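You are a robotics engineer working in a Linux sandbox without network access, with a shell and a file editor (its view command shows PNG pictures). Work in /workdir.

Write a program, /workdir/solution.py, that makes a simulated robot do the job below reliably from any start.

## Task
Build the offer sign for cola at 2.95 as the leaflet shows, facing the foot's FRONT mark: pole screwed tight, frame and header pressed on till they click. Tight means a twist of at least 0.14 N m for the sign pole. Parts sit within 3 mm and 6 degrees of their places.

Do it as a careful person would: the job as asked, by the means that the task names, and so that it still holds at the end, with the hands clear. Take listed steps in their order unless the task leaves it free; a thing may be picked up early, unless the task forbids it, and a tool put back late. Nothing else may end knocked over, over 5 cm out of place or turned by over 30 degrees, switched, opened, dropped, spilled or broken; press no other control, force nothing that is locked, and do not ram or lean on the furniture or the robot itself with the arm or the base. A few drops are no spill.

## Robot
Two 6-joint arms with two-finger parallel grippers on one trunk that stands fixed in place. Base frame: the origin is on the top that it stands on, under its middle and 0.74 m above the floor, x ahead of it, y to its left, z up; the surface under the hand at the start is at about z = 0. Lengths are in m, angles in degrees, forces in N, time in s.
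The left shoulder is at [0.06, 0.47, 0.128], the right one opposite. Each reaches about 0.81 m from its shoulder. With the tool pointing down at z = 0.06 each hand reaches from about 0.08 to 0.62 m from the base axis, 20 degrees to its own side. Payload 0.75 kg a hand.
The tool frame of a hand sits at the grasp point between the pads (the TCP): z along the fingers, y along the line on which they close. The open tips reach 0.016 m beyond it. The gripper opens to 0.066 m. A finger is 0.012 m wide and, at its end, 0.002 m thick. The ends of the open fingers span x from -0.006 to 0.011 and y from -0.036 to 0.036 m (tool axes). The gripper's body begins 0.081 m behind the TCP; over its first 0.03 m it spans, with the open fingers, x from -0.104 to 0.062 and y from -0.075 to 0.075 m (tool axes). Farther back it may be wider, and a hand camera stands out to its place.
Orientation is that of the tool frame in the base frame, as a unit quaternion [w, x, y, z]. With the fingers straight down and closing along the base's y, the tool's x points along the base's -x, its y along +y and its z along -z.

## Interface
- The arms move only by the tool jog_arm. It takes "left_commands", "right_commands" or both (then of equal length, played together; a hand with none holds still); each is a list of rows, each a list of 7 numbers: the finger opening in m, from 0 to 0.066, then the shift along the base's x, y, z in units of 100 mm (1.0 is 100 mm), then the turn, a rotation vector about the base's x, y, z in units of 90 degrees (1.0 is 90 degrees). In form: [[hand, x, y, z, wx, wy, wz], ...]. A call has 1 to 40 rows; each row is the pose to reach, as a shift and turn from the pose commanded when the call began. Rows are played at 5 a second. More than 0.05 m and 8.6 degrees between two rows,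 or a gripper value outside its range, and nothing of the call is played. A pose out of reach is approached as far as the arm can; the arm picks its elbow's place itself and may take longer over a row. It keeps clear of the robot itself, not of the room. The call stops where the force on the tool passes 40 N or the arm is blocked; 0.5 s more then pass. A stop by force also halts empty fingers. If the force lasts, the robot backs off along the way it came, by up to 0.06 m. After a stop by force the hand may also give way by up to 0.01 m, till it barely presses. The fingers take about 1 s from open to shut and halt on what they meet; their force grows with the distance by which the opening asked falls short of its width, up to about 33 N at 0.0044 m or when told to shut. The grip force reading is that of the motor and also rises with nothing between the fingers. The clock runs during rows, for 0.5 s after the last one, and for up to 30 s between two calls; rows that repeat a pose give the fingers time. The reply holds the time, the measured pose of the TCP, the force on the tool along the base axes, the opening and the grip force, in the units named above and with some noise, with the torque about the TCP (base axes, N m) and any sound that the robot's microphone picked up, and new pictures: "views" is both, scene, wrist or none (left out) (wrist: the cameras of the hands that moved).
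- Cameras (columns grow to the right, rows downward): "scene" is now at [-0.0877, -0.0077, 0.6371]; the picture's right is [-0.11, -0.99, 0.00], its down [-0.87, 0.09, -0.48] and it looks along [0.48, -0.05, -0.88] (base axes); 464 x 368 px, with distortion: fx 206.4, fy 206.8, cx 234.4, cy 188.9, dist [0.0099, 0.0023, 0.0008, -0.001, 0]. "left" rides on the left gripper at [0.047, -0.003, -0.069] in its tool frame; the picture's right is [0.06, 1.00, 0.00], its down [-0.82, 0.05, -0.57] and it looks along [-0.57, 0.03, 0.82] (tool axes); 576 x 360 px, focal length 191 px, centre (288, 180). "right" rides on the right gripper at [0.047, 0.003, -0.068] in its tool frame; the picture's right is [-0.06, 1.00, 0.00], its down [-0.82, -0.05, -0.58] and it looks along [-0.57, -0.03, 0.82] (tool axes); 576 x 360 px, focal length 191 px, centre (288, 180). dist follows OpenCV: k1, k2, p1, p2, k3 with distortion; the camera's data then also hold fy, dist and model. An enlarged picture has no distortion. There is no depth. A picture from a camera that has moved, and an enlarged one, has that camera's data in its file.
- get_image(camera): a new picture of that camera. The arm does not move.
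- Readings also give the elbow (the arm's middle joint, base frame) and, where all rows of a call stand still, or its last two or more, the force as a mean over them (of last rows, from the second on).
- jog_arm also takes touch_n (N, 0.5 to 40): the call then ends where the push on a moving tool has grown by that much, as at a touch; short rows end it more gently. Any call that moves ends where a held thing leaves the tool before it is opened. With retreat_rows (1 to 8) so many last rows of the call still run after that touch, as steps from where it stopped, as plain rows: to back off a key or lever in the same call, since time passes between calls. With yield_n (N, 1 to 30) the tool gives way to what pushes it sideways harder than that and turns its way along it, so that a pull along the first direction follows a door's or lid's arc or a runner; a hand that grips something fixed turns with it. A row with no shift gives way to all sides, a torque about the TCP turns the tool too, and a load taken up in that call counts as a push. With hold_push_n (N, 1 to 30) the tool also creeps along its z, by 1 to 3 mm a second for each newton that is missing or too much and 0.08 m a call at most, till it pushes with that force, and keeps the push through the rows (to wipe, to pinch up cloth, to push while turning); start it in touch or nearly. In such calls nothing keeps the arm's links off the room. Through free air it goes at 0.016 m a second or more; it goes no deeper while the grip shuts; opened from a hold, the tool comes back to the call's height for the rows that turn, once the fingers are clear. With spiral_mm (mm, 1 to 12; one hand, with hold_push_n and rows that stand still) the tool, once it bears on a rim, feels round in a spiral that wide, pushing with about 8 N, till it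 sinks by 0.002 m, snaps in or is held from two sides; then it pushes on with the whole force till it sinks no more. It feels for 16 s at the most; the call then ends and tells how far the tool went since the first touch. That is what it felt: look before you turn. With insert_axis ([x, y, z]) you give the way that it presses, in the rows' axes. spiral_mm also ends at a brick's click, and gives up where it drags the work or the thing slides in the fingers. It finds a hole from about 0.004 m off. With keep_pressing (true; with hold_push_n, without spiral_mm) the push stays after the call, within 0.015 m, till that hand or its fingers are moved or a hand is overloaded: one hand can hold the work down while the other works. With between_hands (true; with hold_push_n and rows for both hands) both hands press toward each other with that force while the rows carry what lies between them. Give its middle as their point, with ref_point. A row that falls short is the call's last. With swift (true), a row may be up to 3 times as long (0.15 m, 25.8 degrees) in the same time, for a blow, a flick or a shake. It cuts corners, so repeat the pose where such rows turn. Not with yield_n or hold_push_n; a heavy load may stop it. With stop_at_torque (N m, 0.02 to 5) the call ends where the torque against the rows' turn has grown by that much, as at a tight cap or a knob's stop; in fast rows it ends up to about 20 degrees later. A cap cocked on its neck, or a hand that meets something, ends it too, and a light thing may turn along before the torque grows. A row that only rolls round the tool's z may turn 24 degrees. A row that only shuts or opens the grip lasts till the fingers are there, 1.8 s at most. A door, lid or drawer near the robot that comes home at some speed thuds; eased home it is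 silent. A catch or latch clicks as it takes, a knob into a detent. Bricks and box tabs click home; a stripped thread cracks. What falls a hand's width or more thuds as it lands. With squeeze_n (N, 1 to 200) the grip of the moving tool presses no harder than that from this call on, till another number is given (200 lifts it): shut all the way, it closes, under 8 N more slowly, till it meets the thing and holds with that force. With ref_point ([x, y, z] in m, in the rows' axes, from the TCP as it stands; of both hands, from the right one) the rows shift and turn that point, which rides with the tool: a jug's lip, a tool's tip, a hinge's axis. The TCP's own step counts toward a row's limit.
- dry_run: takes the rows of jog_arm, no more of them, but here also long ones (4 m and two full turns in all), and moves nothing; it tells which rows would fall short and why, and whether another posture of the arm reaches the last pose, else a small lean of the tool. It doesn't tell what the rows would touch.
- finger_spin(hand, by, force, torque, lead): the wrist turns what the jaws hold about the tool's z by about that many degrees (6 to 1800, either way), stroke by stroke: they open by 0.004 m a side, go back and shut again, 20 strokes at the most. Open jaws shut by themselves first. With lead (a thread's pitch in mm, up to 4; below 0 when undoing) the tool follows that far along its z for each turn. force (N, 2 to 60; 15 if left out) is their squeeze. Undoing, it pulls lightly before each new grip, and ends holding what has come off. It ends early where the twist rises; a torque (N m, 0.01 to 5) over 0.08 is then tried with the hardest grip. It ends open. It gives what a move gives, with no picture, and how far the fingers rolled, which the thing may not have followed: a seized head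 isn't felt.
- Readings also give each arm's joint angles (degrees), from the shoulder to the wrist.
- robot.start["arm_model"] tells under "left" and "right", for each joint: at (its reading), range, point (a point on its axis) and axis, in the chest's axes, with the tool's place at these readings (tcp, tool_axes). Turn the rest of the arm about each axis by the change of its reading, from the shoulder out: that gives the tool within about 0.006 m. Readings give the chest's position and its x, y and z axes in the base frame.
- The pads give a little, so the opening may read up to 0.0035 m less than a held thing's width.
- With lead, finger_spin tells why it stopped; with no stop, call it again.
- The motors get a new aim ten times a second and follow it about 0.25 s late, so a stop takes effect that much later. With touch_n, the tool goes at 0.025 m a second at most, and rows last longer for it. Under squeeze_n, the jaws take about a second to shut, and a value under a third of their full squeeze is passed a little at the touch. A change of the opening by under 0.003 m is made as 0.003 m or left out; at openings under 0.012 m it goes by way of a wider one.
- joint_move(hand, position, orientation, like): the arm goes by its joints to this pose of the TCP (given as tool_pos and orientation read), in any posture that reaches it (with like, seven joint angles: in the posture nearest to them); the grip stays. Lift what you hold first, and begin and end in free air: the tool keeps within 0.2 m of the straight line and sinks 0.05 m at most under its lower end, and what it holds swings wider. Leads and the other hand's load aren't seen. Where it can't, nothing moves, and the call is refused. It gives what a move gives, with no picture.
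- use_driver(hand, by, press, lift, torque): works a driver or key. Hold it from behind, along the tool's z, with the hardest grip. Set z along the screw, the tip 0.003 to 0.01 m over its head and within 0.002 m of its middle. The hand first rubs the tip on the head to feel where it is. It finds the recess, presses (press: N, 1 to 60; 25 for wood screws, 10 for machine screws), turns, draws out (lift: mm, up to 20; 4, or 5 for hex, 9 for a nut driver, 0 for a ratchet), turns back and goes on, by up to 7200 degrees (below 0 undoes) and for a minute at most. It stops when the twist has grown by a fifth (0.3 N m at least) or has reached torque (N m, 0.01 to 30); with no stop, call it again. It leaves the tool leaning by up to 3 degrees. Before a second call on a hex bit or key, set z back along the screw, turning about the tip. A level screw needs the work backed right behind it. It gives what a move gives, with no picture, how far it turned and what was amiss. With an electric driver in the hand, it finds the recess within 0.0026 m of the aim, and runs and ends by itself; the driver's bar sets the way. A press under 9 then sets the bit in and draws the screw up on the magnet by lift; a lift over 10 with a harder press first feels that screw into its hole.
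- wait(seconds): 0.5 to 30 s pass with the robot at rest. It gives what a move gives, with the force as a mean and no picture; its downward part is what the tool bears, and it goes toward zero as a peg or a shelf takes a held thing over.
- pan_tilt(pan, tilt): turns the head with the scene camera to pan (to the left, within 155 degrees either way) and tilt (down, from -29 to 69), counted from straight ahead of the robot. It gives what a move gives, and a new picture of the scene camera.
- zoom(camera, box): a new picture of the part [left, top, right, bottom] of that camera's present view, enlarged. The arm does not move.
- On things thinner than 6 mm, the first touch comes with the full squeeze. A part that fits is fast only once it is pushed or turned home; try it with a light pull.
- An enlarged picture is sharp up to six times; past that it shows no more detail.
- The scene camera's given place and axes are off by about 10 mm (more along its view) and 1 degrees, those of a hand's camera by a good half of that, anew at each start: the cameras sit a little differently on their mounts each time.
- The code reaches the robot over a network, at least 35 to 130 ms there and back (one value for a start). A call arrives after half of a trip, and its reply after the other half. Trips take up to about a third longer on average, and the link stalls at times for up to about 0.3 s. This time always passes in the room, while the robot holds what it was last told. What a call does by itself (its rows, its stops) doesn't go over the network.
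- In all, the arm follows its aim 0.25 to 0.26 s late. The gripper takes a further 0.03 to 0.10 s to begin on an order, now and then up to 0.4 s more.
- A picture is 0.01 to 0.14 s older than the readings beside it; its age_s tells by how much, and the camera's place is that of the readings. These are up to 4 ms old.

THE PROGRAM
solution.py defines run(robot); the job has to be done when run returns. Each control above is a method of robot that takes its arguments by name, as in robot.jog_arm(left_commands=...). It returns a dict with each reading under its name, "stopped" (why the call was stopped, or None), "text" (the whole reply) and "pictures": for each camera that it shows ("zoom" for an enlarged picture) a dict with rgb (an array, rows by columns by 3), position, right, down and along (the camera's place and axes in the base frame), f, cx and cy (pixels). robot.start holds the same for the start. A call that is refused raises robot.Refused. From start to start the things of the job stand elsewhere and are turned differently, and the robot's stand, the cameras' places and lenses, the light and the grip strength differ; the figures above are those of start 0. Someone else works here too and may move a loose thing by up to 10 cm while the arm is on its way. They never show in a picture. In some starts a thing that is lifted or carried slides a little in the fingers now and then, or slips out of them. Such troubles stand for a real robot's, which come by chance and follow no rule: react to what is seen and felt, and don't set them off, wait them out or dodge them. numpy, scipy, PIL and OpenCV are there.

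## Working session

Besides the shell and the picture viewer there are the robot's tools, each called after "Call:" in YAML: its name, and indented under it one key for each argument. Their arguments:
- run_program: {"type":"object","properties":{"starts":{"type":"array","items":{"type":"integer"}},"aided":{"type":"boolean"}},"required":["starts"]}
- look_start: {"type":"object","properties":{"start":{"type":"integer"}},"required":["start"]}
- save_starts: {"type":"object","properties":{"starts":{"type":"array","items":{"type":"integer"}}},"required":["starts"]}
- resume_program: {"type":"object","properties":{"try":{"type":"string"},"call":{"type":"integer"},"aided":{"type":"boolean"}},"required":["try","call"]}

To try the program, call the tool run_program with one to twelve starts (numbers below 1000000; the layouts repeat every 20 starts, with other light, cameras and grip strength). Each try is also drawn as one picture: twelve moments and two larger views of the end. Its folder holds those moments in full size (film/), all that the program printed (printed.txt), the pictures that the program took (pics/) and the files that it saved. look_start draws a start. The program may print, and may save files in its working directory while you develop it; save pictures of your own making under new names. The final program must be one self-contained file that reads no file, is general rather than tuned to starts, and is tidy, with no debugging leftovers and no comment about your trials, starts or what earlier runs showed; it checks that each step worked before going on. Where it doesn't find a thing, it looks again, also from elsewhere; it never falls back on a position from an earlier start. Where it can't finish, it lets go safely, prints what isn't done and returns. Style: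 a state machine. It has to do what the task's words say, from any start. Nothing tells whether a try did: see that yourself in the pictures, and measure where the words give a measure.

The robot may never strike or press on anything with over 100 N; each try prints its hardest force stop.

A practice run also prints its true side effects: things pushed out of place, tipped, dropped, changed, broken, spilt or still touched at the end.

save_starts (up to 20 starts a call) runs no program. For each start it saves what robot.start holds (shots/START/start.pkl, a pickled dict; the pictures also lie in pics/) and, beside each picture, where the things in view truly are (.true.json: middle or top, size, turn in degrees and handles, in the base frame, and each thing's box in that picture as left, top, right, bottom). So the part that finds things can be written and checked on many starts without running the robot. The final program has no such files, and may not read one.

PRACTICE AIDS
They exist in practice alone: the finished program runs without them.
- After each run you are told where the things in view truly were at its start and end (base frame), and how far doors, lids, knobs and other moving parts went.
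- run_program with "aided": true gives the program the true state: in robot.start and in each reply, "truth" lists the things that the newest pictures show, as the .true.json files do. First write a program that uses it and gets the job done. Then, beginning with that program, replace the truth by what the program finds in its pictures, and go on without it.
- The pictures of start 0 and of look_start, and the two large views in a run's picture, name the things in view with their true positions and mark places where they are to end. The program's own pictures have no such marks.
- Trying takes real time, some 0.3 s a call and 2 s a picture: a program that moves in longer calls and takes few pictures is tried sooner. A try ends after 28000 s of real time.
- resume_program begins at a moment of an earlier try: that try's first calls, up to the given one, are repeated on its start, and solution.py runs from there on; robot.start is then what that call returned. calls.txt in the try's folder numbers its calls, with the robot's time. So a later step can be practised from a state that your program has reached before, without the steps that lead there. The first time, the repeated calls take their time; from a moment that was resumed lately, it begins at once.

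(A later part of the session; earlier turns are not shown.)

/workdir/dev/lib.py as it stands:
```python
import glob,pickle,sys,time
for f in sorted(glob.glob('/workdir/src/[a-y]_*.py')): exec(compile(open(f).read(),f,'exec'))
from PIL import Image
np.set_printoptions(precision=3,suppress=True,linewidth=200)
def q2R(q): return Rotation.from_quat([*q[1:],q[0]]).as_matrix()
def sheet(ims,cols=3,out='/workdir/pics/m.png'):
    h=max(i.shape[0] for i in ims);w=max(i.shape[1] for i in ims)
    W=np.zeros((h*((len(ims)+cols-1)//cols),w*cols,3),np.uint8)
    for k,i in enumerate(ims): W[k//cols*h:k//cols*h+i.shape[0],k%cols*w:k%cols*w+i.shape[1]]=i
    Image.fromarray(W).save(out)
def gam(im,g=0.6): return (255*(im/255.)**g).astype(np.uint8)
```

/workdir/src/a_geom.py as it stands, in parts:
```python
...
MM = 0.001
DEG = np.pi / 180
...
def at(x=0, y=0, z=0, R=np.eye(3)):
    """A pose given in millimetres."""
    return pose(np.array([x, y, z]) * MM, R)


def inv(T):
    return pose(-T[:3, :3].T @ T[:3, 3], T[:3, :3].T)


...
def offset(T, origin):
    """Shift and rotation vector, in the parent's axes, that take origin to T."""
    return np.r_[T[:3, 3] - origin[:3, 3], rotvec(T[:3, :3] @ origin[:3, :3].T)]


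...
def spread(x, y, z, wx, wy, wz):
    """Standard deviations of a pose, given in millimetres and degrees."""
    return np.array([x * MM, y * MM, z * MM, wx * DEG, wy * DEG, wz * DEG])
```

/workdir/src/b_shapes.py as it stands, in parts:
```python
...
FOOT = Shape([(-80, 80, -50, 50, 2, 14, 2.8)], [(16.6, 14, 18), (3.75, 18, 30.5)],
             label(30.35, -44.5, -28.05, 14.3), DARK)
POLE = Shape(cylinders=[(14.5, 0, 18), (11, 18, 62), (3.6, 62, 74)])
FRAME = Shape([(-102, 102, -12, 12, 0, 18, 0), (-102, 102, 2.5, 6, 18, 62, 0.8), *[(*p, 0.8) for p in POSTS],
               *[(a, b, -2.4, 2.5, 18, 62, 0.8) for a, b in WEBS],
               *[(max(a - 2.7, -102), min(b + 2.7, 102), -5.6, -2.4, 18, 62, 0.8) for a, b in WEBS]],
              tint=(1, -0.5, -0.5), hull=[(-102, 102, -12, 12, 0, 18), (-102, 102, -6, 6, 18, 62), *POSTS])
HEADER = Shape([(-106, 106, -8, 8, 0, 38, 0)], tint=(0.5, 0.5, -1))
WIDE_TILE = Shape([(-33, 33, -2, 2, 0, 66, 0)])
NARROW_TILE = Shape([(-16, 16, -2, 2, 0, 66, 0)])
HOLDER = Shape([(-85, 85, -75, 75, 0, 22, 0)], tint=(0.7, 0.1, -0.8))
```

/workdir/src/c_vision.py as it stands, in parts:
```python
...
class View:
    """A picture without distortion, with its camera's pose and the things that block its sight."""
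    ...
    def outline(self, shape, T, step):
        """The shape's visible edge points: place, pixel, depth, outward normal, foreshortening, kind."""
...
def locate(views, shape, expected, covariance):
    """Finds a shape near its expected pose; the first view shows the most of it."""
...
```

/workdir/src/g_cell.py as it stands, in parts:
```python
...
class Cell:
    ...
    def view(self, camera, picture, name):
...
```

Call:
resume_program:
  try: "016_start13"
  call: 200
  aided: true

```text
start 13: the program ran to its end; ended at 398 s after 129 calls; force stops 0; side effects: offer two is still touched; picture: runs/017_start13/film.png
truly, at the start (base frame, m): sign foot middle [0.263, 0.002, 0.016], turned -63.0 degrees; cola tile middle [0.353, -0.239, 0.043], turned -122.0 degrees; number two tile middle [0.258, -0.288, 0.043], turned -122.0 degrees; number nine tile middle [0.223, -0.24, 0.043], turned -122.0 degrees; number five tile middle [0.313, -0.2, 0.043], turned -122.0 degrees; sign pole middle [0.139, 0.091, 0.037], turned -94.0 degrees; price frame middle [0.207, 0.282, 0.042], turned -67.0 degrees; sign header middle [0.34, 0.227, 0.019], turned -114.0 degrees; number three tile middle [0.255, -0.19, 0.043], turned -122.0 degrees; number seven tile middle [0.285, -0.244, 0.043], turned -122.0 degrees; tea tile middle [0.311, -0.307, 0.043], turned -122.0 degrees; tile holder middle [0.285, -0.244, 0.011], turned -122.0 degrees; leaflet middle [0.574, -0.053, 0.133], turned -101.0 degrees
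truly, at the end (base frame, m): sign foot middle [0.259, 0.002, 0.016], turned -70.0 degrees; cola tile middle [0.351, -0.242, 0.043], turned -122.0 degrees; number two tile middle [0.26, 0.005, 0.189], turned -71.0 degrees; number nine tile middle [0.221, -0.242, 0.043], turned -122.0 degrees; number five tile middle [0.311, -0.202, 0.043], turned -122.0 degrees; sign pole middle [0.259, 0.002, 0.055], turned -133.0 degrees; price frame middle [0.259, 0.002, 0.123], turned -71.0 degrees; sign header middle [0.34, 0.227, 0.019], turned -114.0 degrees; number three tile middle [0.253, -0.192, 0.043], turned -122.0 degrees; number seven tile middle [0.284, -0.246, 0.043], turned -122.0 degrees; tile holder middle [0.284, -0.246, 0.011], turned -122.0 degrees; leaflet middle [0.574, -0.053, 0.133], turned -101.0 degrees; tea tile middle [0.309, -0.309, 0.043], turned -122.0 degrees
-0.   0.3  0.3] [0.6, 3.7, 2.7]
    39 [-0.4 -1.1 36.7 -0.2  0.1  0.3] [1.2, 6.7, 2.1]
== try -1.3 0 in hand [ 0.1  0.1 -2.5 -0.1 -0.   0. ] frame [259.5   2.2  79.9   0.    0.1 -71.4]
    46.5 [-1.8 -0.8 35.2 -0.7 -1.   0. ] [3.4, 7.8, 3.7]
    45 [-1.7 -0.9 40.8 -0.4 -0.4  0. ] [1.7, 4.3, 0.5]
    42 [-2.3  0.3 43.5  0.4  0.4 -0. ] [3.7, 9.8, 3.0]
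    39 [-1.9 -1.  40.4 -0.   0.4  0. ] [4.2, 9.2, 2.8]
    36 [-1.4 -0.9 39.8 -0.   0.4  0. ] [1.1, 4.4, 2.5]
    33 [-1.5 -0.6 29.6  0.1 -0.2  0.3] [2.6, 7.0, 3.7]
== try 2 0 in hand [ 0.   0.4 -2.4 -0.4  0.1  0.1] frame [259.3   2.3  79.8  -0.    0.1 -71.3]
    46.5 [ 1.9  1.3 49.4  0.2  0.2 -0.1] [4.2, 10.0, 3.1]
    45 [ 2.8  0.5 44.9  0.2  0.2 -0.1] [4.0, 8.2, 2.1]
    42 [ 2.4 -0.6 43.5  0.   0.3  0.2] [2.7, 7.6, 4.3]
    39 [ 2.2 -0.1 43.5  0.1  0.3  0.2] [2.4, 6.7, 6.6]
    36 [ 2.3  0.2 43.6  0.4  0.5 -0.4] [0.4, 1.6, 6.4]
    33 [ 2.1  0.8 43.6  0.9  1.  -0.5] [1.1, 2.5, 16.3]
== try -2 0 in hand [ 0.2  0.2 -2.5 -0.2  0.1 -0. ] frame [259.3   2.1  79.7  -0.    0.2 -71.4]
    46.5 [-3.9 -0.2 43.3 -0.2 -0.1 -0. ] [2.1, 6.3, 5.7]
    45 [-2.8 -0.6 42.1 -0.4 -0.2 -0.1] [2.4, 5.8, 3.0]
    42 [-1.8 -1.  35.5 -0.5 -0.3  0.2] [3.0, 8.3, 1.9]
    39 [-1.7 -1.1 36.  -0.6 -0.4  0.3] [2.6, 6.7, 0.8]
== try 0 2.6 in hand [ 0.1  0.3 -2.5 -0.3  0.2  0. ] frame [259.3   2.1  79.8  -0.    0.1 -71.3]
    46.5 [-0.8  2.4 43.6 -0.3 -0.2 -0. ] [2.8, 8.3, 5.1]
    45 [ 0.3  2.9 43.6 -0.   0.  -0. ] [3.4, 8.6, 3.9]
    42 [ 0.4  3.  43.6  0.1  0.2 -0. ] [4.3, 7.9, 4.6]
    39 [ 0.7  3.1 43.5  0.4  0.6 -0. ] [3.0, 7.5, 6.8]
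    36 [ 0.9  3.2 43.5  0.6  0.5 -0. ] [1.0, 2.6, 8.2]
    33 [ 0.2  3.9 43.4  1.   1.1 -0. ] [1.5, 2.6, 17.7]
== try 0 -2.6 in hand [ 0.4  0.2 -2.3 -0.2  0.4 -0.1] frame [259.3   2.   79.9  -0.1   0.1 -71.3]
    46.5 [ 0.2 -2.9 46.8 -0.1  0.   0.1] [3.1, 9.5, 3.0]
    45 [-0.3 -2.7 44.8  0.1  0.3  0.1] [4.1, 8.8, 2.9]
    42 [ 0.4 -2.7 42.8  0.   0.2  0.1] [3.5, 8.5, 2.9]
    39 [ 0.7 -2.1 42.9  0.2  0.2 -0.2] [1.6, 5.3, 1.8]
    36 [-0.4 -2.1 36.7  0.1  0.2  0. ] [3.3, 6.7, 2.5]
== try 0 0 in hand [ 0.4 -0.2 -2.7  0.3  0.4 -0. ] frame [259.2   2.1  79.4  -0.2   0.3 -71.4]
    46.5 [-0.6 -0.7 39.5 -0.5 -0.7  0.2] [2.9, 7.6, 3.2]
    45 [-0.6 -0.8 38.9 -0.5 -0.6  0.3] [2.2, 3.7, -1.1]
    42 [-0.7  0.6 44.2  0.2  0.4  0. ] [3.2, 9.9, 1.6]
    39 [ 0.3  0.1 42.2  0.3  0.4 -0.1] [3.9, 9.0, 4.5]
    36 [ 0.8 -0.7 43.2  0.2  0.4 -0.1] [-1.5, -3.9, -1.7]
    33 [-1.3 -0.3 34.2  0.2  0.4  0.1] [0.8, 2.7, 1.8]
```

```bash
cd /workdir; cut -c1-140 runs/017_start13/printed.txt | sed 's/  */ /g' | head -48
```

```text
== try 0 1 in hand [-0.1 0.1 -2. -0.2 0.1 0.1] frame [259.1 2.4 79.8 -0.3 0.5 -71.4]
 46.5 [-0.1 0.2 47.6 0.1 0.1 0.2] [-0.2, -0.3, -2.6]
 45 [ 0.7 1.3 49. 0. 0.3 -0.1] [-0.5, -0.5, -1.2]
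 42 [ 0.1 2.8 43.4 0.1 0.4 -0.2] [3.0, 8.3, 6.5]
 39 [ 0.4 2.6 43.4 0.3 0.5 -0.2] [4.3, 9.2, 8.1]
 36 [ 0.3 2.4 43.6 0.9 0.3 -0.2] [3.0, 6.5, 11.7]
 33 [ 0.3 2.3 43.6 1.1 0.6 0.2] [0.0, -3.2, 13.0]
== try 0 -1 in hand [ 0. -0.2 -2.2 0.2 0.1 -0. ] frame [259.2 2.4 79.8 0. 0.2 -71.3]
 46.5 [-1. -0.9 47.1 -0. 0.1 0.3] [3.3, 9.4, 3.2]
 45 [ 1.4 -0.6 44.8 0.2 -0.1 -0. ] [4.5, 8.4, 2.4]
 42 [ 0.8 -1. 45.4 0.1 0.1 0. ] [0.1, 1.0, -1.0]
 39 [-0.3 -0.7 39.8 0.1 0.2 -0. ] [2.1, 6.9, 2.8]
 36 [-0.3 -1.7 33.7 -0.1 0. 0. ] [3.7, 8.5, 2.2]
== try 0 1.8 in hand [ 0. -0.2 -2.3 0.2 0.1 0. ] frame [259.1 2.4 79.3 -0.2 0.4 -71.4]
 46.5 [ 0.4 2.2 46.7 -0. -0.1 -0.2] [-1.9, -1.2, 0.0]
 45 [ 0.1 2. 43.9 -0.3 -0.1 0.2] [2.2, 6.6, 10.8]
 42 [-0.2 2.2 43.9 -0.1 0.2 0.2] [2.2, 5.7, 10.9]
 39 [ 0.1 2.1 44.3 0.5 0.6 -0.3] [2.4, 4.6, 13.8]
 36 [-0.1 2.5 44.3 0.8 0.7 -0.1] [-1.3, -3.5, 13.0]
== try 0 -1.8 in hand [ 0.3 0.1 -2.2 -0. 0.2 -0. ] frame [259.3 2.2 80.3 0. 0.1 -71.3]
 46.5 [ 0. -2.2 47.1 0.2 0.2 -0.3] [4.0, 8.6, 3.7]
 45 [-0.3 -1.7 46. 0.3 0.2 -0.3] [3.5, 9.4, 4.0]
 42 [-1. -2.1 42.3 -0.1 0.3 0.3] [4.2, 9.4, 3.3]
 39 [-0. -1.9 39. -0.1 0.1 0.3] [4.2, 10.6, 4.1]
 36 [-0. -2.1 38. -0. 0. -0. ] [3.1, 9.4, 4.4]
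 33 [-0.1 -2.1 30.7 -0.2 -0.3 -0. ] [3.7, 9.0, 2.7]
== try 1.3 0 in hand [ 0. -0.2 -2.6 0.2 0.1 -0. ] frame [259.3 2.4 79.3 -0.2 0.4 -71.4]
 46.5 [ 2. -0.2 47. -0.1 -0.2 -0.2] [-2.0, -2.9, -0.2]
 45 [ 1.7 0.3 44.4 -0.2 -0.3 0.1] [0.9, 1.3, 4.9]
 42 [-0.4 -0.6 39.3 -0. 0.3 0.3] [0.6, 3.7, 2.7]
 39 [-0.4 -1.1 36.7 -0.2 0.1 0.3] [1.2, 6.7, 2.1]
== try -1.3 0 in hand [ 0.1 0.1 -2.5 -0.1 -0. 0. ] frame [259.5 2.2 79.9 0. 0.1 -71.4]
 46.5 [-1.8 -0.8 35.2 -0.7 -1. 0. ] [3.4, 7.8, 3.7]
 45 [-1.7 -0.9 40.8 -0.4 -0.4 0. ] [1.7, 4.3, 0.5]
 42 [-2.3 0.3 43.5 0.4 0.4 -0. ] [3.7, 9.8, 3.0]
 39 [-1.9 -1. 40.4 -0. 0.4 0. ] [4.2, 9.2, 2.8]
 36 [-1.4 -0.9 39.8 -0. 0.4 0. ] [1.1, 4.4, 2.5]
 33 [-1.5 -0.6 29.6 0.1 -0.2 0.3] [2.6, 7.0, 3.7]
== try 2 0 in hand [ 0. 0.4 -2.4 -0.4 0.1 0.1] frame [259.3 2.3 79.8 -0. 0.1 -71.3]
 46.5 [ 1.9 1.3 49.4 0.2 0.2 -0.1] [4.2, 10.0, 3.1]
 45 [ 2.8 0.5 44.9 0.2 0.2 -0.1] [4.0, 8.2, 2.1]
 42 [ 2.4 -0.6 43.5 0. 0.3 0.2] [2.7, 7.6, 4.3]
 39 [ 2.2 -0.1 43.5 0.1 0.3 0.2] [2.4, 6.7, 6.6]
 36 [ 2.3 0.2 43.6 0.4 0.5 -0.4] [0.4, 1.6, 6.4]
 33 [ 2.1 0.8 43.6 0.9 1. -0.5] [1.1, 2.5, 16.3]
== try -2 0 in hand [ 0.2 0.2 -2.5 -0.2 0.1 -0. ] frame [259.3 2.1 79.7 -0. 0.2 -71.4]
 46.5 [-3.9 -0.2 43.3 -0.2 -0.1 -0. ] [2.1, 6.3, 5.7]
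 45 [-2.8 -0.6 42.1 -0.4 -0.2 -0.1] [2.4, 5.8, 3.0]
```

```bash
cd /workdir; cat >> dev/lib.py <<'E'
SHOW = np.array([1e3] * 3 + [1 / DEG] * 3)
SH={'foot':FOOT,'pole':POLE,'frame':FRAME,'header':HEADER,'holder':HOLDER,'cola':WIDE_TILE,'tea':WIDE_TILE,**{k:NARROW_TILE for k in('two','nine','five','three','seven')}}
def loadfit(run,n):
    cam,name,vs,bl,E,cov,T=pickle.load(open(glob.glob(f'/workdir/runs/{run}*/fit_{n:03d}.pkl')[0],'rb'))
    V=[]
    for rgb,f,c,Tc,mask in vs:
        v=View(dict(rgb=rgb,f=f,cx=c[0]+.5,cy=c[1]+.5),Tc,[(SH[k],U) for k,U in bl if k in SH]);v.mask=mask;V.append(v)
    return V,bl,E,cov,T
def draw(view,items,scale=1,box=None,g=.7):
    im=cv2.resize(gam(view.rgb,g),None,fx=scale,fy=scale,interpolation=cv2.INTER_CUBIC)
    for shape,T in items:
        pts,uv,depth,n,l,kind=view.outline(shape,T,MM)
        for (u,v),k in zip((uv+.5)*scale-.5,kind): cv2.circle(im,(int(u*16),int(v*16)),14,[(0,255,255),(0,0,255),(0,255,0),(255,0,255)][k],-1,cv2.LINE_AA,4)
    return im if box is None else im[box[1]*scale:box[3]*scale,box[0]*scale:box[2]*scale]
E
cat > /tmp/a.py <<'E'
exec(open('/workdir/dev/lib.py').read())
V,bl,E,cov,T=loadfit('016',36); F=[U for k,U in bl if np.abs(U[2,3]-.08)<.002][0]
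v=V[0];v.blockers=[(NARROW_TILE,T)]
f=locate(V,FRAME,F,np.diag(spread(1,1,1,.4,.4,.4)**2)); print(f.quality,offset(inv(F)@f.T,np.eye(4))*SHOW,offset(inv(f.T@at(-5.1,0,18))@T,np.eye(4))*SHOW)
a=draw(v,[(FRAME,f.T)],4,(230,0,400,170));v.blockers=[]
b=draw(v,[(NARROW_TILE,T)],4,(230,0,400,170))
V,bl,E,cov,T=loadfit('016',27)
sheet([a,b,draw(V[3],[(FRAME,T)],4,(180,30,350,200)),draw(V[3],[],4,(180,30,350,200))],2)
E
python3 /tmp/a.py
```

```text
0.767216916833772 [ 0.402  0.257  0.301 -0.183  0.05   0.067] [ 0.383  0.151 28.573  0.049 -0.037  0.498]
```

View /workdir/pics/m.png

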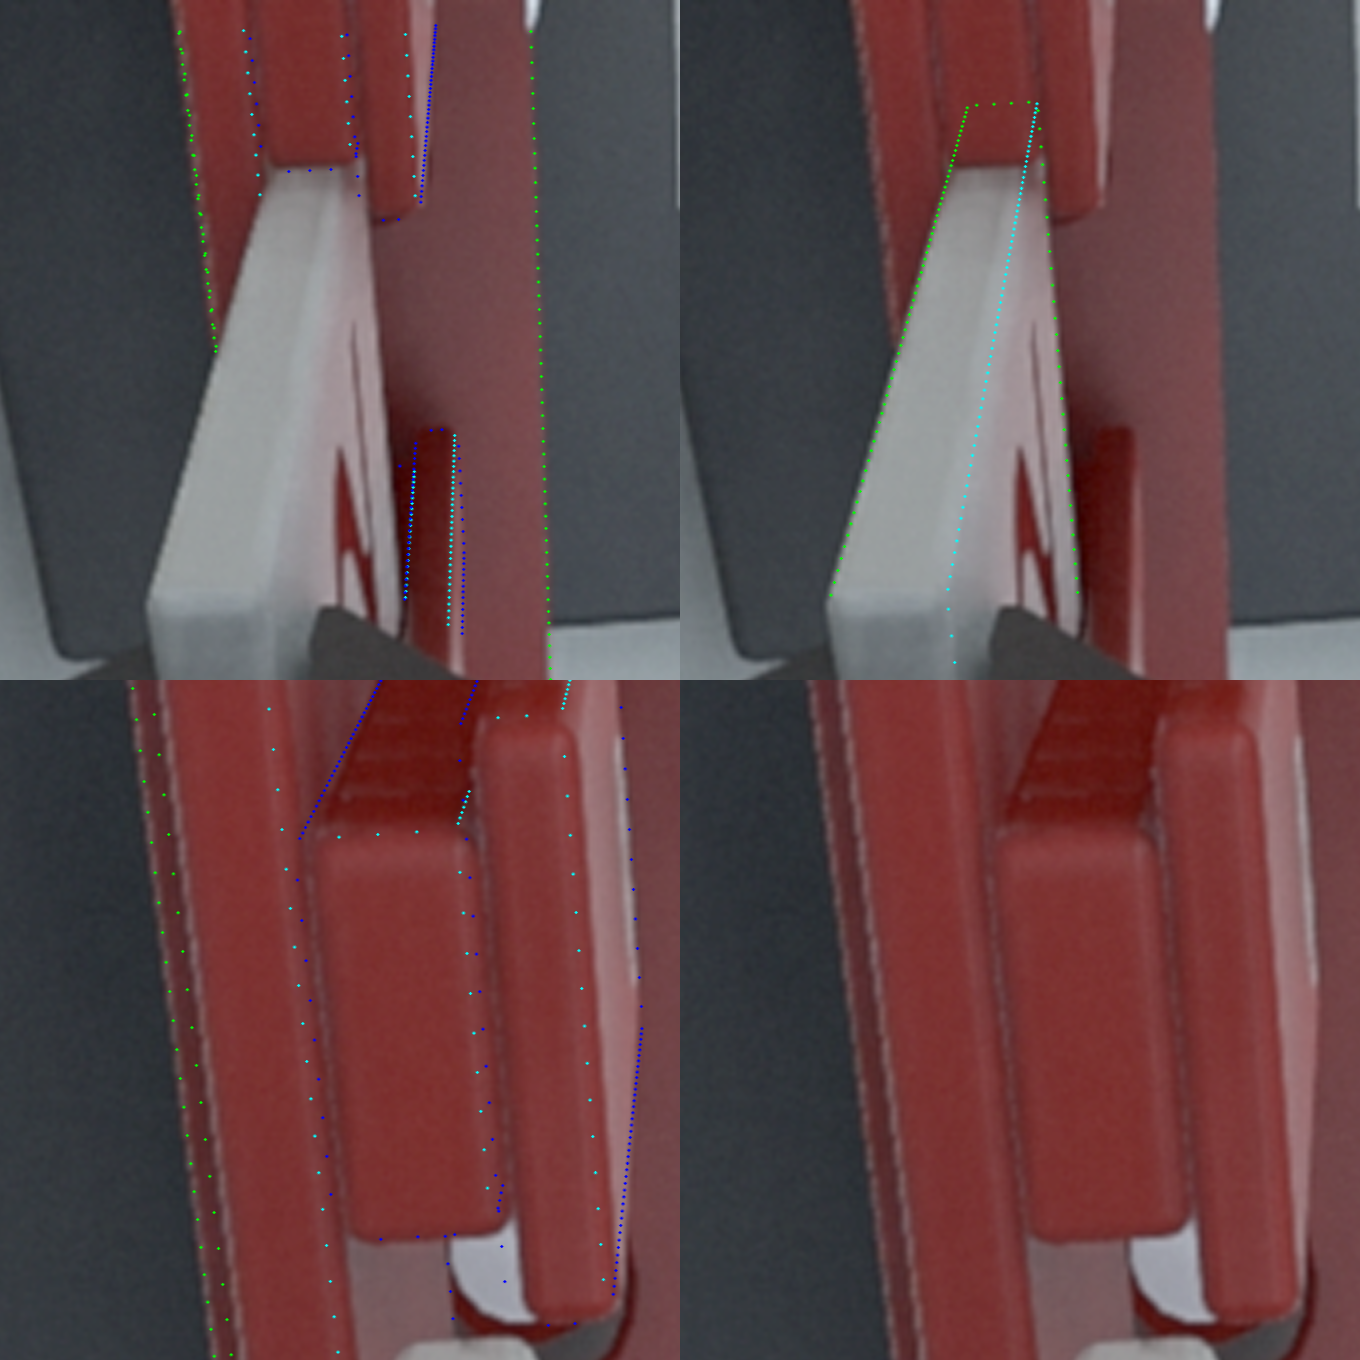

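```bash
cd /workdir; ls; ls src dev; wc -l src/*.py dev/*.py; cat src/a_geom.py src/b_shapes.py
```

```text
dev
pics
runs
shots
solution.py
src
start0
dev:
base.py
dbg.py
e1.py
e2.py
e3.py
e4.py
e5.py
e6.py
err_005_start0.pkl
err_005_start11.pkl
err_005_start3.pkl
fits.py
g1.py
g10.py
g11.py
g2.py
g3.py
g4.py
g5.py
g6.py
g7.py
g8.py
g9.py
geo.py
k1.py
k2.py
kin0.py
lib.py
mk.py
mont.py
p1.py
p2.py
p3.py
p4.py
p5.py
p6.py
p7.py
p8.py
vis0.py
vis1.py

src:
a_geom.py
b_shapes.py
c_vision.py
d_arm.py
e_world.py
f_space.py
g_cell.py
    93 src/a_geom.py
   122 src/b_shapes.py
   135 src/c_vision.py
    43 src/d_arm.py
    89 src/e_world.py
   117 src/f_space.py
   174 src/g_cell.py
    49 dev/base.py
    66 dev/dbg.py
    15 dev/e1.py
    44 dev/e2.py
    40 dev/e3.py
    29 dev/e4.py
    15 dev/e5.py
    13 dev/e6.py
    14 dev/fits.py
    29 dev/g1.py
    19 dev/g10.py
    13 dev/g11.py
    21 dev/g2.py
    24 dev/g3.py
    51 dev/g4.py
    31 dev/g5.py
    16 dev/g6.py
    20 dev/g7.py
    28 dev/g8.py
    50 dev/g9.py
    49 dev/geo.py
    20 dev/k1.py
    12 dev/k2.py
    14 dev/kin0.py
    25 dev/lib.py
     8 dev/mk.py
    15 dev/mont.py
    24 dev/p1.py
    16 dev/p2.py
    22 dev/p3.py
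    19 dev/p4.py
    23 dev/p5.py
    13 dev/p6.py
    22 dev/p7.py
    15 dev/p8.py
   153 dev/vis0.py
    60 dev/vis1.py
  1870 total
import itertools

import cv2
import numpy as np
from scipy.spatial.transform import Rotation

MM = 0.001
DEG = np.pi / 180
HANDS = ("left", "right")
OTHER = {"left": "right", "right": "left"}
DOWN = np.diag([-1.0, 1.0, -1.0])


# ---------------------------------------------------------------- geometry

def unit(v):
    v = np.asarray(v, float)
    return v / np.maximum(np.linalg.norm(v, axis=-1, keepdims=True), 1e-12)


def rot(v):
    return Rotation.from_rotvec(v).as_matrix()


def rotvec(R):
    return Rotation.from_matrix(R).as_rotvec()


def turn(axis, angle):
    """Rotation matrices about one coordinate axis; angle in radians, one or many."""
    c, s = np.cos(angle), np.sin(angle)
    i, j = (axis + 1) % 3, (axis + 2) % 3
    R = np.zeros(np.shape(angle) + (3, 3))
    R[..., axis, axis] = 1
    R[..., i, i], R[..., j, j], R[..., j, i], R[..., i, j] = c, c, s, -s
    return R


def rx(degrees):
    return turn(0, degrees * DEG)


def ry(degrees):
    return turn(1, degrees * DEG)


def rz(degrees):
    return turn(2, degrees * DEG)


def pose(p=(0, 0, 0), R=np.eye(3)):
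    T = np.eye(4)
    T[:3, :3], T[:3, 3] = R, p
    return T


def at(x=0, y=0, z=0, R=np.eye(3)):
    """A pose given in millimetres."""
    return pose(np.array([x, y, z]) * MM, R)


def inv(T):
    return pose(-T[:3, :3].T @ T[:3, 3], T[:3, :3].T)


def apply(T, points):
    """Points carried by one pose, or by each of many."""
    return np.asarray(points) @ np.swapaxes(T[..., :3, :3], -1, -2) + (T[:3, 3] if T.ndim == 2 else T[:, None, :3, 3])


def offset(T, origin):
    """Shift and rotation vector, in the parent's axes, that take origin to T."""
    return np.r_[T[:3, 3] - origin[:3, 3], rotvec(T[:3, :3] @ origin[:3, :3].T)]


def moved(T, step):
    return pose(T[:3, 3] + step[:3], rot(step[3:]) @ T[:3, :3])


def between(A, B, shift=0.01, angle=3 * DEG):
    """Poses on the straight way from A (left out) to B."""
    step = offset(B, A)
    n = int(max(1, np.ceil(np.linalg.norm(step[:3]) / shift), np.ceil(np.linalg.norm(step[3:]) / angle)))
    return [moved(A, step * (i + 1) / n) for i in range(n)]


def yaw_of(T):
    return np.arctan2(T[1, 0], T[0, 0]) / DEG


def spread(x, y, z, wx, wy, wz):
    """Standard deviations of a pose, given in millimetres and degrees."""
    return np.array([x * MM, y * MM, z * MM, wx * DEG, wy * DEG, wz * DEG])


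# ---------------------------------------------------------------- models of the parts

CREASE, STEP, OUTLINE, MARK = range(4)
DARK = (-1 / 3, -1 / 3, -1 / 3)


class Shape:
    """A solid of boxes (x0 x1 y0 y1 z0 z1 rounding) and upright cylinders (r z0 z1), in mm.

    Wires are further edges (from, to, outward, kind). The tint is the colour direction in
    which the part differs from its background. The hull is what collisions are tested on.
    """

    def __init__(self, boxes=(), cylinders=(), wires=(), tint=None, hull=None):
        boxes = np.array(boxes, float).reshape(-1, 7) * MM
        self.lo, self.hi, self.rounding = boxes[:, 0:6:2], boxes[:, 1:6:2], boxes[:, 6]
        self.cylinders = np.array(cylinders, float).reshape(-1, 3) * MM
        self.wires, self.tint, self.samples = wires, tint, {}
        posts = [(-r, r, -r, r, z0, z1) for r, z0, z1 in self.cylinders]
        hull = [*boxes[:, :6], *posts] if hull is None else np.array(hull) * MM
        self.hull = np.reshape(hull, (-1, 3, 2))
        self.corners = np.array([c for box in self.hull for c in itertools.product(*box)])

    def first_hit(self, eye, points):
        """Where the rays from the eye (0) through the points (1) first meet the solid."""
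        rays = points - eye
        rays = np.where(np.abs(rays) < 1e-9, 1e-9, rays)
        spans = []
        for lo, hi, r in zip(self.lo, self.hi, self.rounding):
            a, b = (lo + 0.3 * r - eye) / rays, (hi - 0.3 * r - eye) / rays
            spans.append((np.minimum(a, b).max(1), np.maximum(a, b).min(1)))
        for r, z0, z1 in self.cylinders + np.array([-0.1, 0.1, -0.1]) * MM:
            square, along = (rays[:, :2] ** 2).sum(1), rays[:, :2] @ eye[:2]
            root = np.sqrt(np.maximum(along ** 2 - square * (eye[:2] @ eye[:2] - r * r), 0))
            a, b = (z0 - eye[2]) / rays[:, 2], (z1 - eye[2]) / rays[:, 2]
            spans.append((np.maximum((-along - root) / square, np.minimum(a, b)),
                          np.minimum((-along + root) / square, np.maximum(a, b))))
        hit = np.full(len(points), np.inf)
        for enter, leave in spans:
            hit = np.where((enter < leave) & (enter > 0), np.minimum(hit, enter), hit)
        return hit

    def ridges(self, step):
        """Points on the edges where two faces meet: place, direction, both normals, rounding."""
        if step not in self.samples:
            rows, axes = [np.zeros((0, 13))], np.eye(3)
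            for lo, hi, r in zip(self.lo, self.hi, self.rounding):
                for a, si, sj in itertools.product(range(3), (-1, 1), (-1, 1)):
                    n1, n2, length = si * axes[(a + 1) % 3], sj * axes[(a + 2) % 3], hi[a] - lo[a] - 2 * r
                    middle = (lo + hi) / 2 + (n1 + n2) * ((hi - lo) / 2 - r)
                    rows.append([[*(middle + axes[a] * length * (f - 0.5)), *axes[a], *n1, *n2, r]
                                 for f in fractions(length / step)])
            for r, z0, z1 in self.cylinders:
                angles = 2 * np.pi * fractions(max(12, 2 * np.pi * r / step))
                rows.append([[r * c, r * s, z, -s, c, 0, c, s, 0, 0, 0, up, 0]
                             for c, s in zip(np.cos(angles), np.sin(angles)) for z, up in ((z0, -1), (z1, 1))])
            self.samples[step] = np.split(np.vstack(rows), [3, 6, 9, 12], axis=1)
        return self.samples[step]

    def edges(self, eye, step):
        """The edge points that the eye sees: place, direction, outward direction and kind."""
        points, along, n1, n2, r = self.ridges(step)
        sight = unit(eye - points)
        faces = ((sight * n1).sum(1) > 0).astype(int) + ((sight * n2).sum(1) > 0)
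        out = unit(np.cross(along, sight))
        out *= np.sign((out * (n1 + n2)).sum(1))[:, None]
        points = points + r * np.where(faces[:, None] == 2, unit(n1 + n2), out)
        found = [[a[faces > 0] for a in (points, along, out, np.where(faces == 2, CREASE, STEP))]]
        lines = [(np.array(a) * MM, np.array(b) * MM, o, kind) for a, b, o, kind in self.wires]
        for (r, z0, z1), side in itertools.product(self.cylinders, (-1, 1)):
            if np.hypot(*eye[:2]) > r:
                o = turn(2, np.arctan2(eye[1], eye[0]) + side * np.arccos(r / np.hypot(*eye[:2])))[:, 0]
                lines.append((o * r + [0, 0, z0], o * r + [0, 0, z1], o, STEP))
        for a, b, o, kind in lines:
            f = fractions(max(2, np.linalg.norm(b - a) / step))[:, None]
            found.append([a + f * (b - a), unit(b - a) + 0 * f, unit(o) + 0 * f, np.full(len(f), kind)])
        points, along, out, kind = (np.concatenate(a) for a in zip(*found))
        seen = self.first_hit(eye, points) > 1 - 0.8 * MM / np.linalg.norm(points - eye, axis=1)
        points, along, out, kind = (a[seen] for a in (points, along, out, kind))
        free = np.isinf(self.first_hit(eye, points + out * 0.8 * MM))
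        return points, along, out, np.where((kind == STEP) & free, OUTLINE, kind)


def fractions(count):
    count = max(1, round(count))
    return (np.arange(count) + 0.5) / count


def label(x, y0, y1, z):
    """The four edges of a bright label on a dark top."""
    return [((-x, y0, z), (x, y0, z), (0, -1, 0), MARK), ((-x, y1, z), (x, y1, z), (0, 1, 0), MARK),
            ((-x, y0, z), (-x, y1, z), (-1, 0, 0), MARK), ((x, y0, z), (x, y1, z), (1, 0, 0), MARK)]


def fingers(width):
    """The outline of both fingertips as the hand's own camera sees it, in the tool frame."""
    wires = []
    for side in (-1, 1):
        for a, b, out in (((7, 0, 16), (-1.4, 0, 16), (0, -1, 0.5)),
                          ((7.8 + 0.6, 2.7, 13), (7.8 + 4.3, 11.1, -6), (1, 1, 1)),
                          ((-2.2 - 1.4, 0.35, 12), (-2.2 - 12.4, 3.4, -19), (-1, -1, 0))):
            a, b = ((np.array(p) + [0, width / MM / 2, 0]) * [1, side, 1] for p in (a, b))
            wires.append((a, b, np.array(out) * [1, side, 1], OUTLINE))
    return Shape(wires=wires, tint=DARK)


# Parts have x along their length, their front toward -y, and their origin under their middle.
WEBS = ((-102, -93.9), (-26.7, -21.7), (11.5, 22.5), (55.7, 60.7), (93.9, 102))
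POSTS = ((-101.5, -94.5, -2, 2, 62, 85), (94.5, 101.5, -2, 2, 62, 85))
FOOT = Shape([(-80, 80, -50, 50, 2, 14, 2.8)], [(16.6, 14, 18), (3.75, 18, 30.5)],
             label(30.35, -44.5, -28.05, 14.3), DARK)
POLE = Shape(cylinders=[(14.5, 0, 18), (11, 18, 62), (3.6, 62, 74)])
FRAME = Shape([(-102, 102, -12, 12, 0, 18, 0), (-102, 102, 2.5, 6, 18, 62, 0.8), *[(*p, 0.8) for p in POSTS],
               *[(a, b, -2.4, 2.5, 18, 62, 0.8) for a, b in WEBS],
               *[(max(a - 2.7, -102), min(b + 2.7, 102), -5.6, -2.4, 18, 62, 0.8) for a, b in WEBS]],
              tint=(1, -0.5, -0.5), hull=[(-102, 102, -12, 12, 0, 18), (-102, 102, -6, 6, 18, 62), *POSTS])
HEADER = Shape([(-106, 106, -8, 8, 0, 38, 0)], tint=(0.5, 0.5, -1))
WIDE_TILE = Shape([(-33, 33, -2, 2, 0, 66, 0)])
NARROW_TILE = Shape([(-16, 16, -2, 2, 0, 66, 0)])
HOLDER = Shape([(-85, 85, -75, 75, 0, 22, 0)], tint=(0.7, 0.1, -0.8))
```

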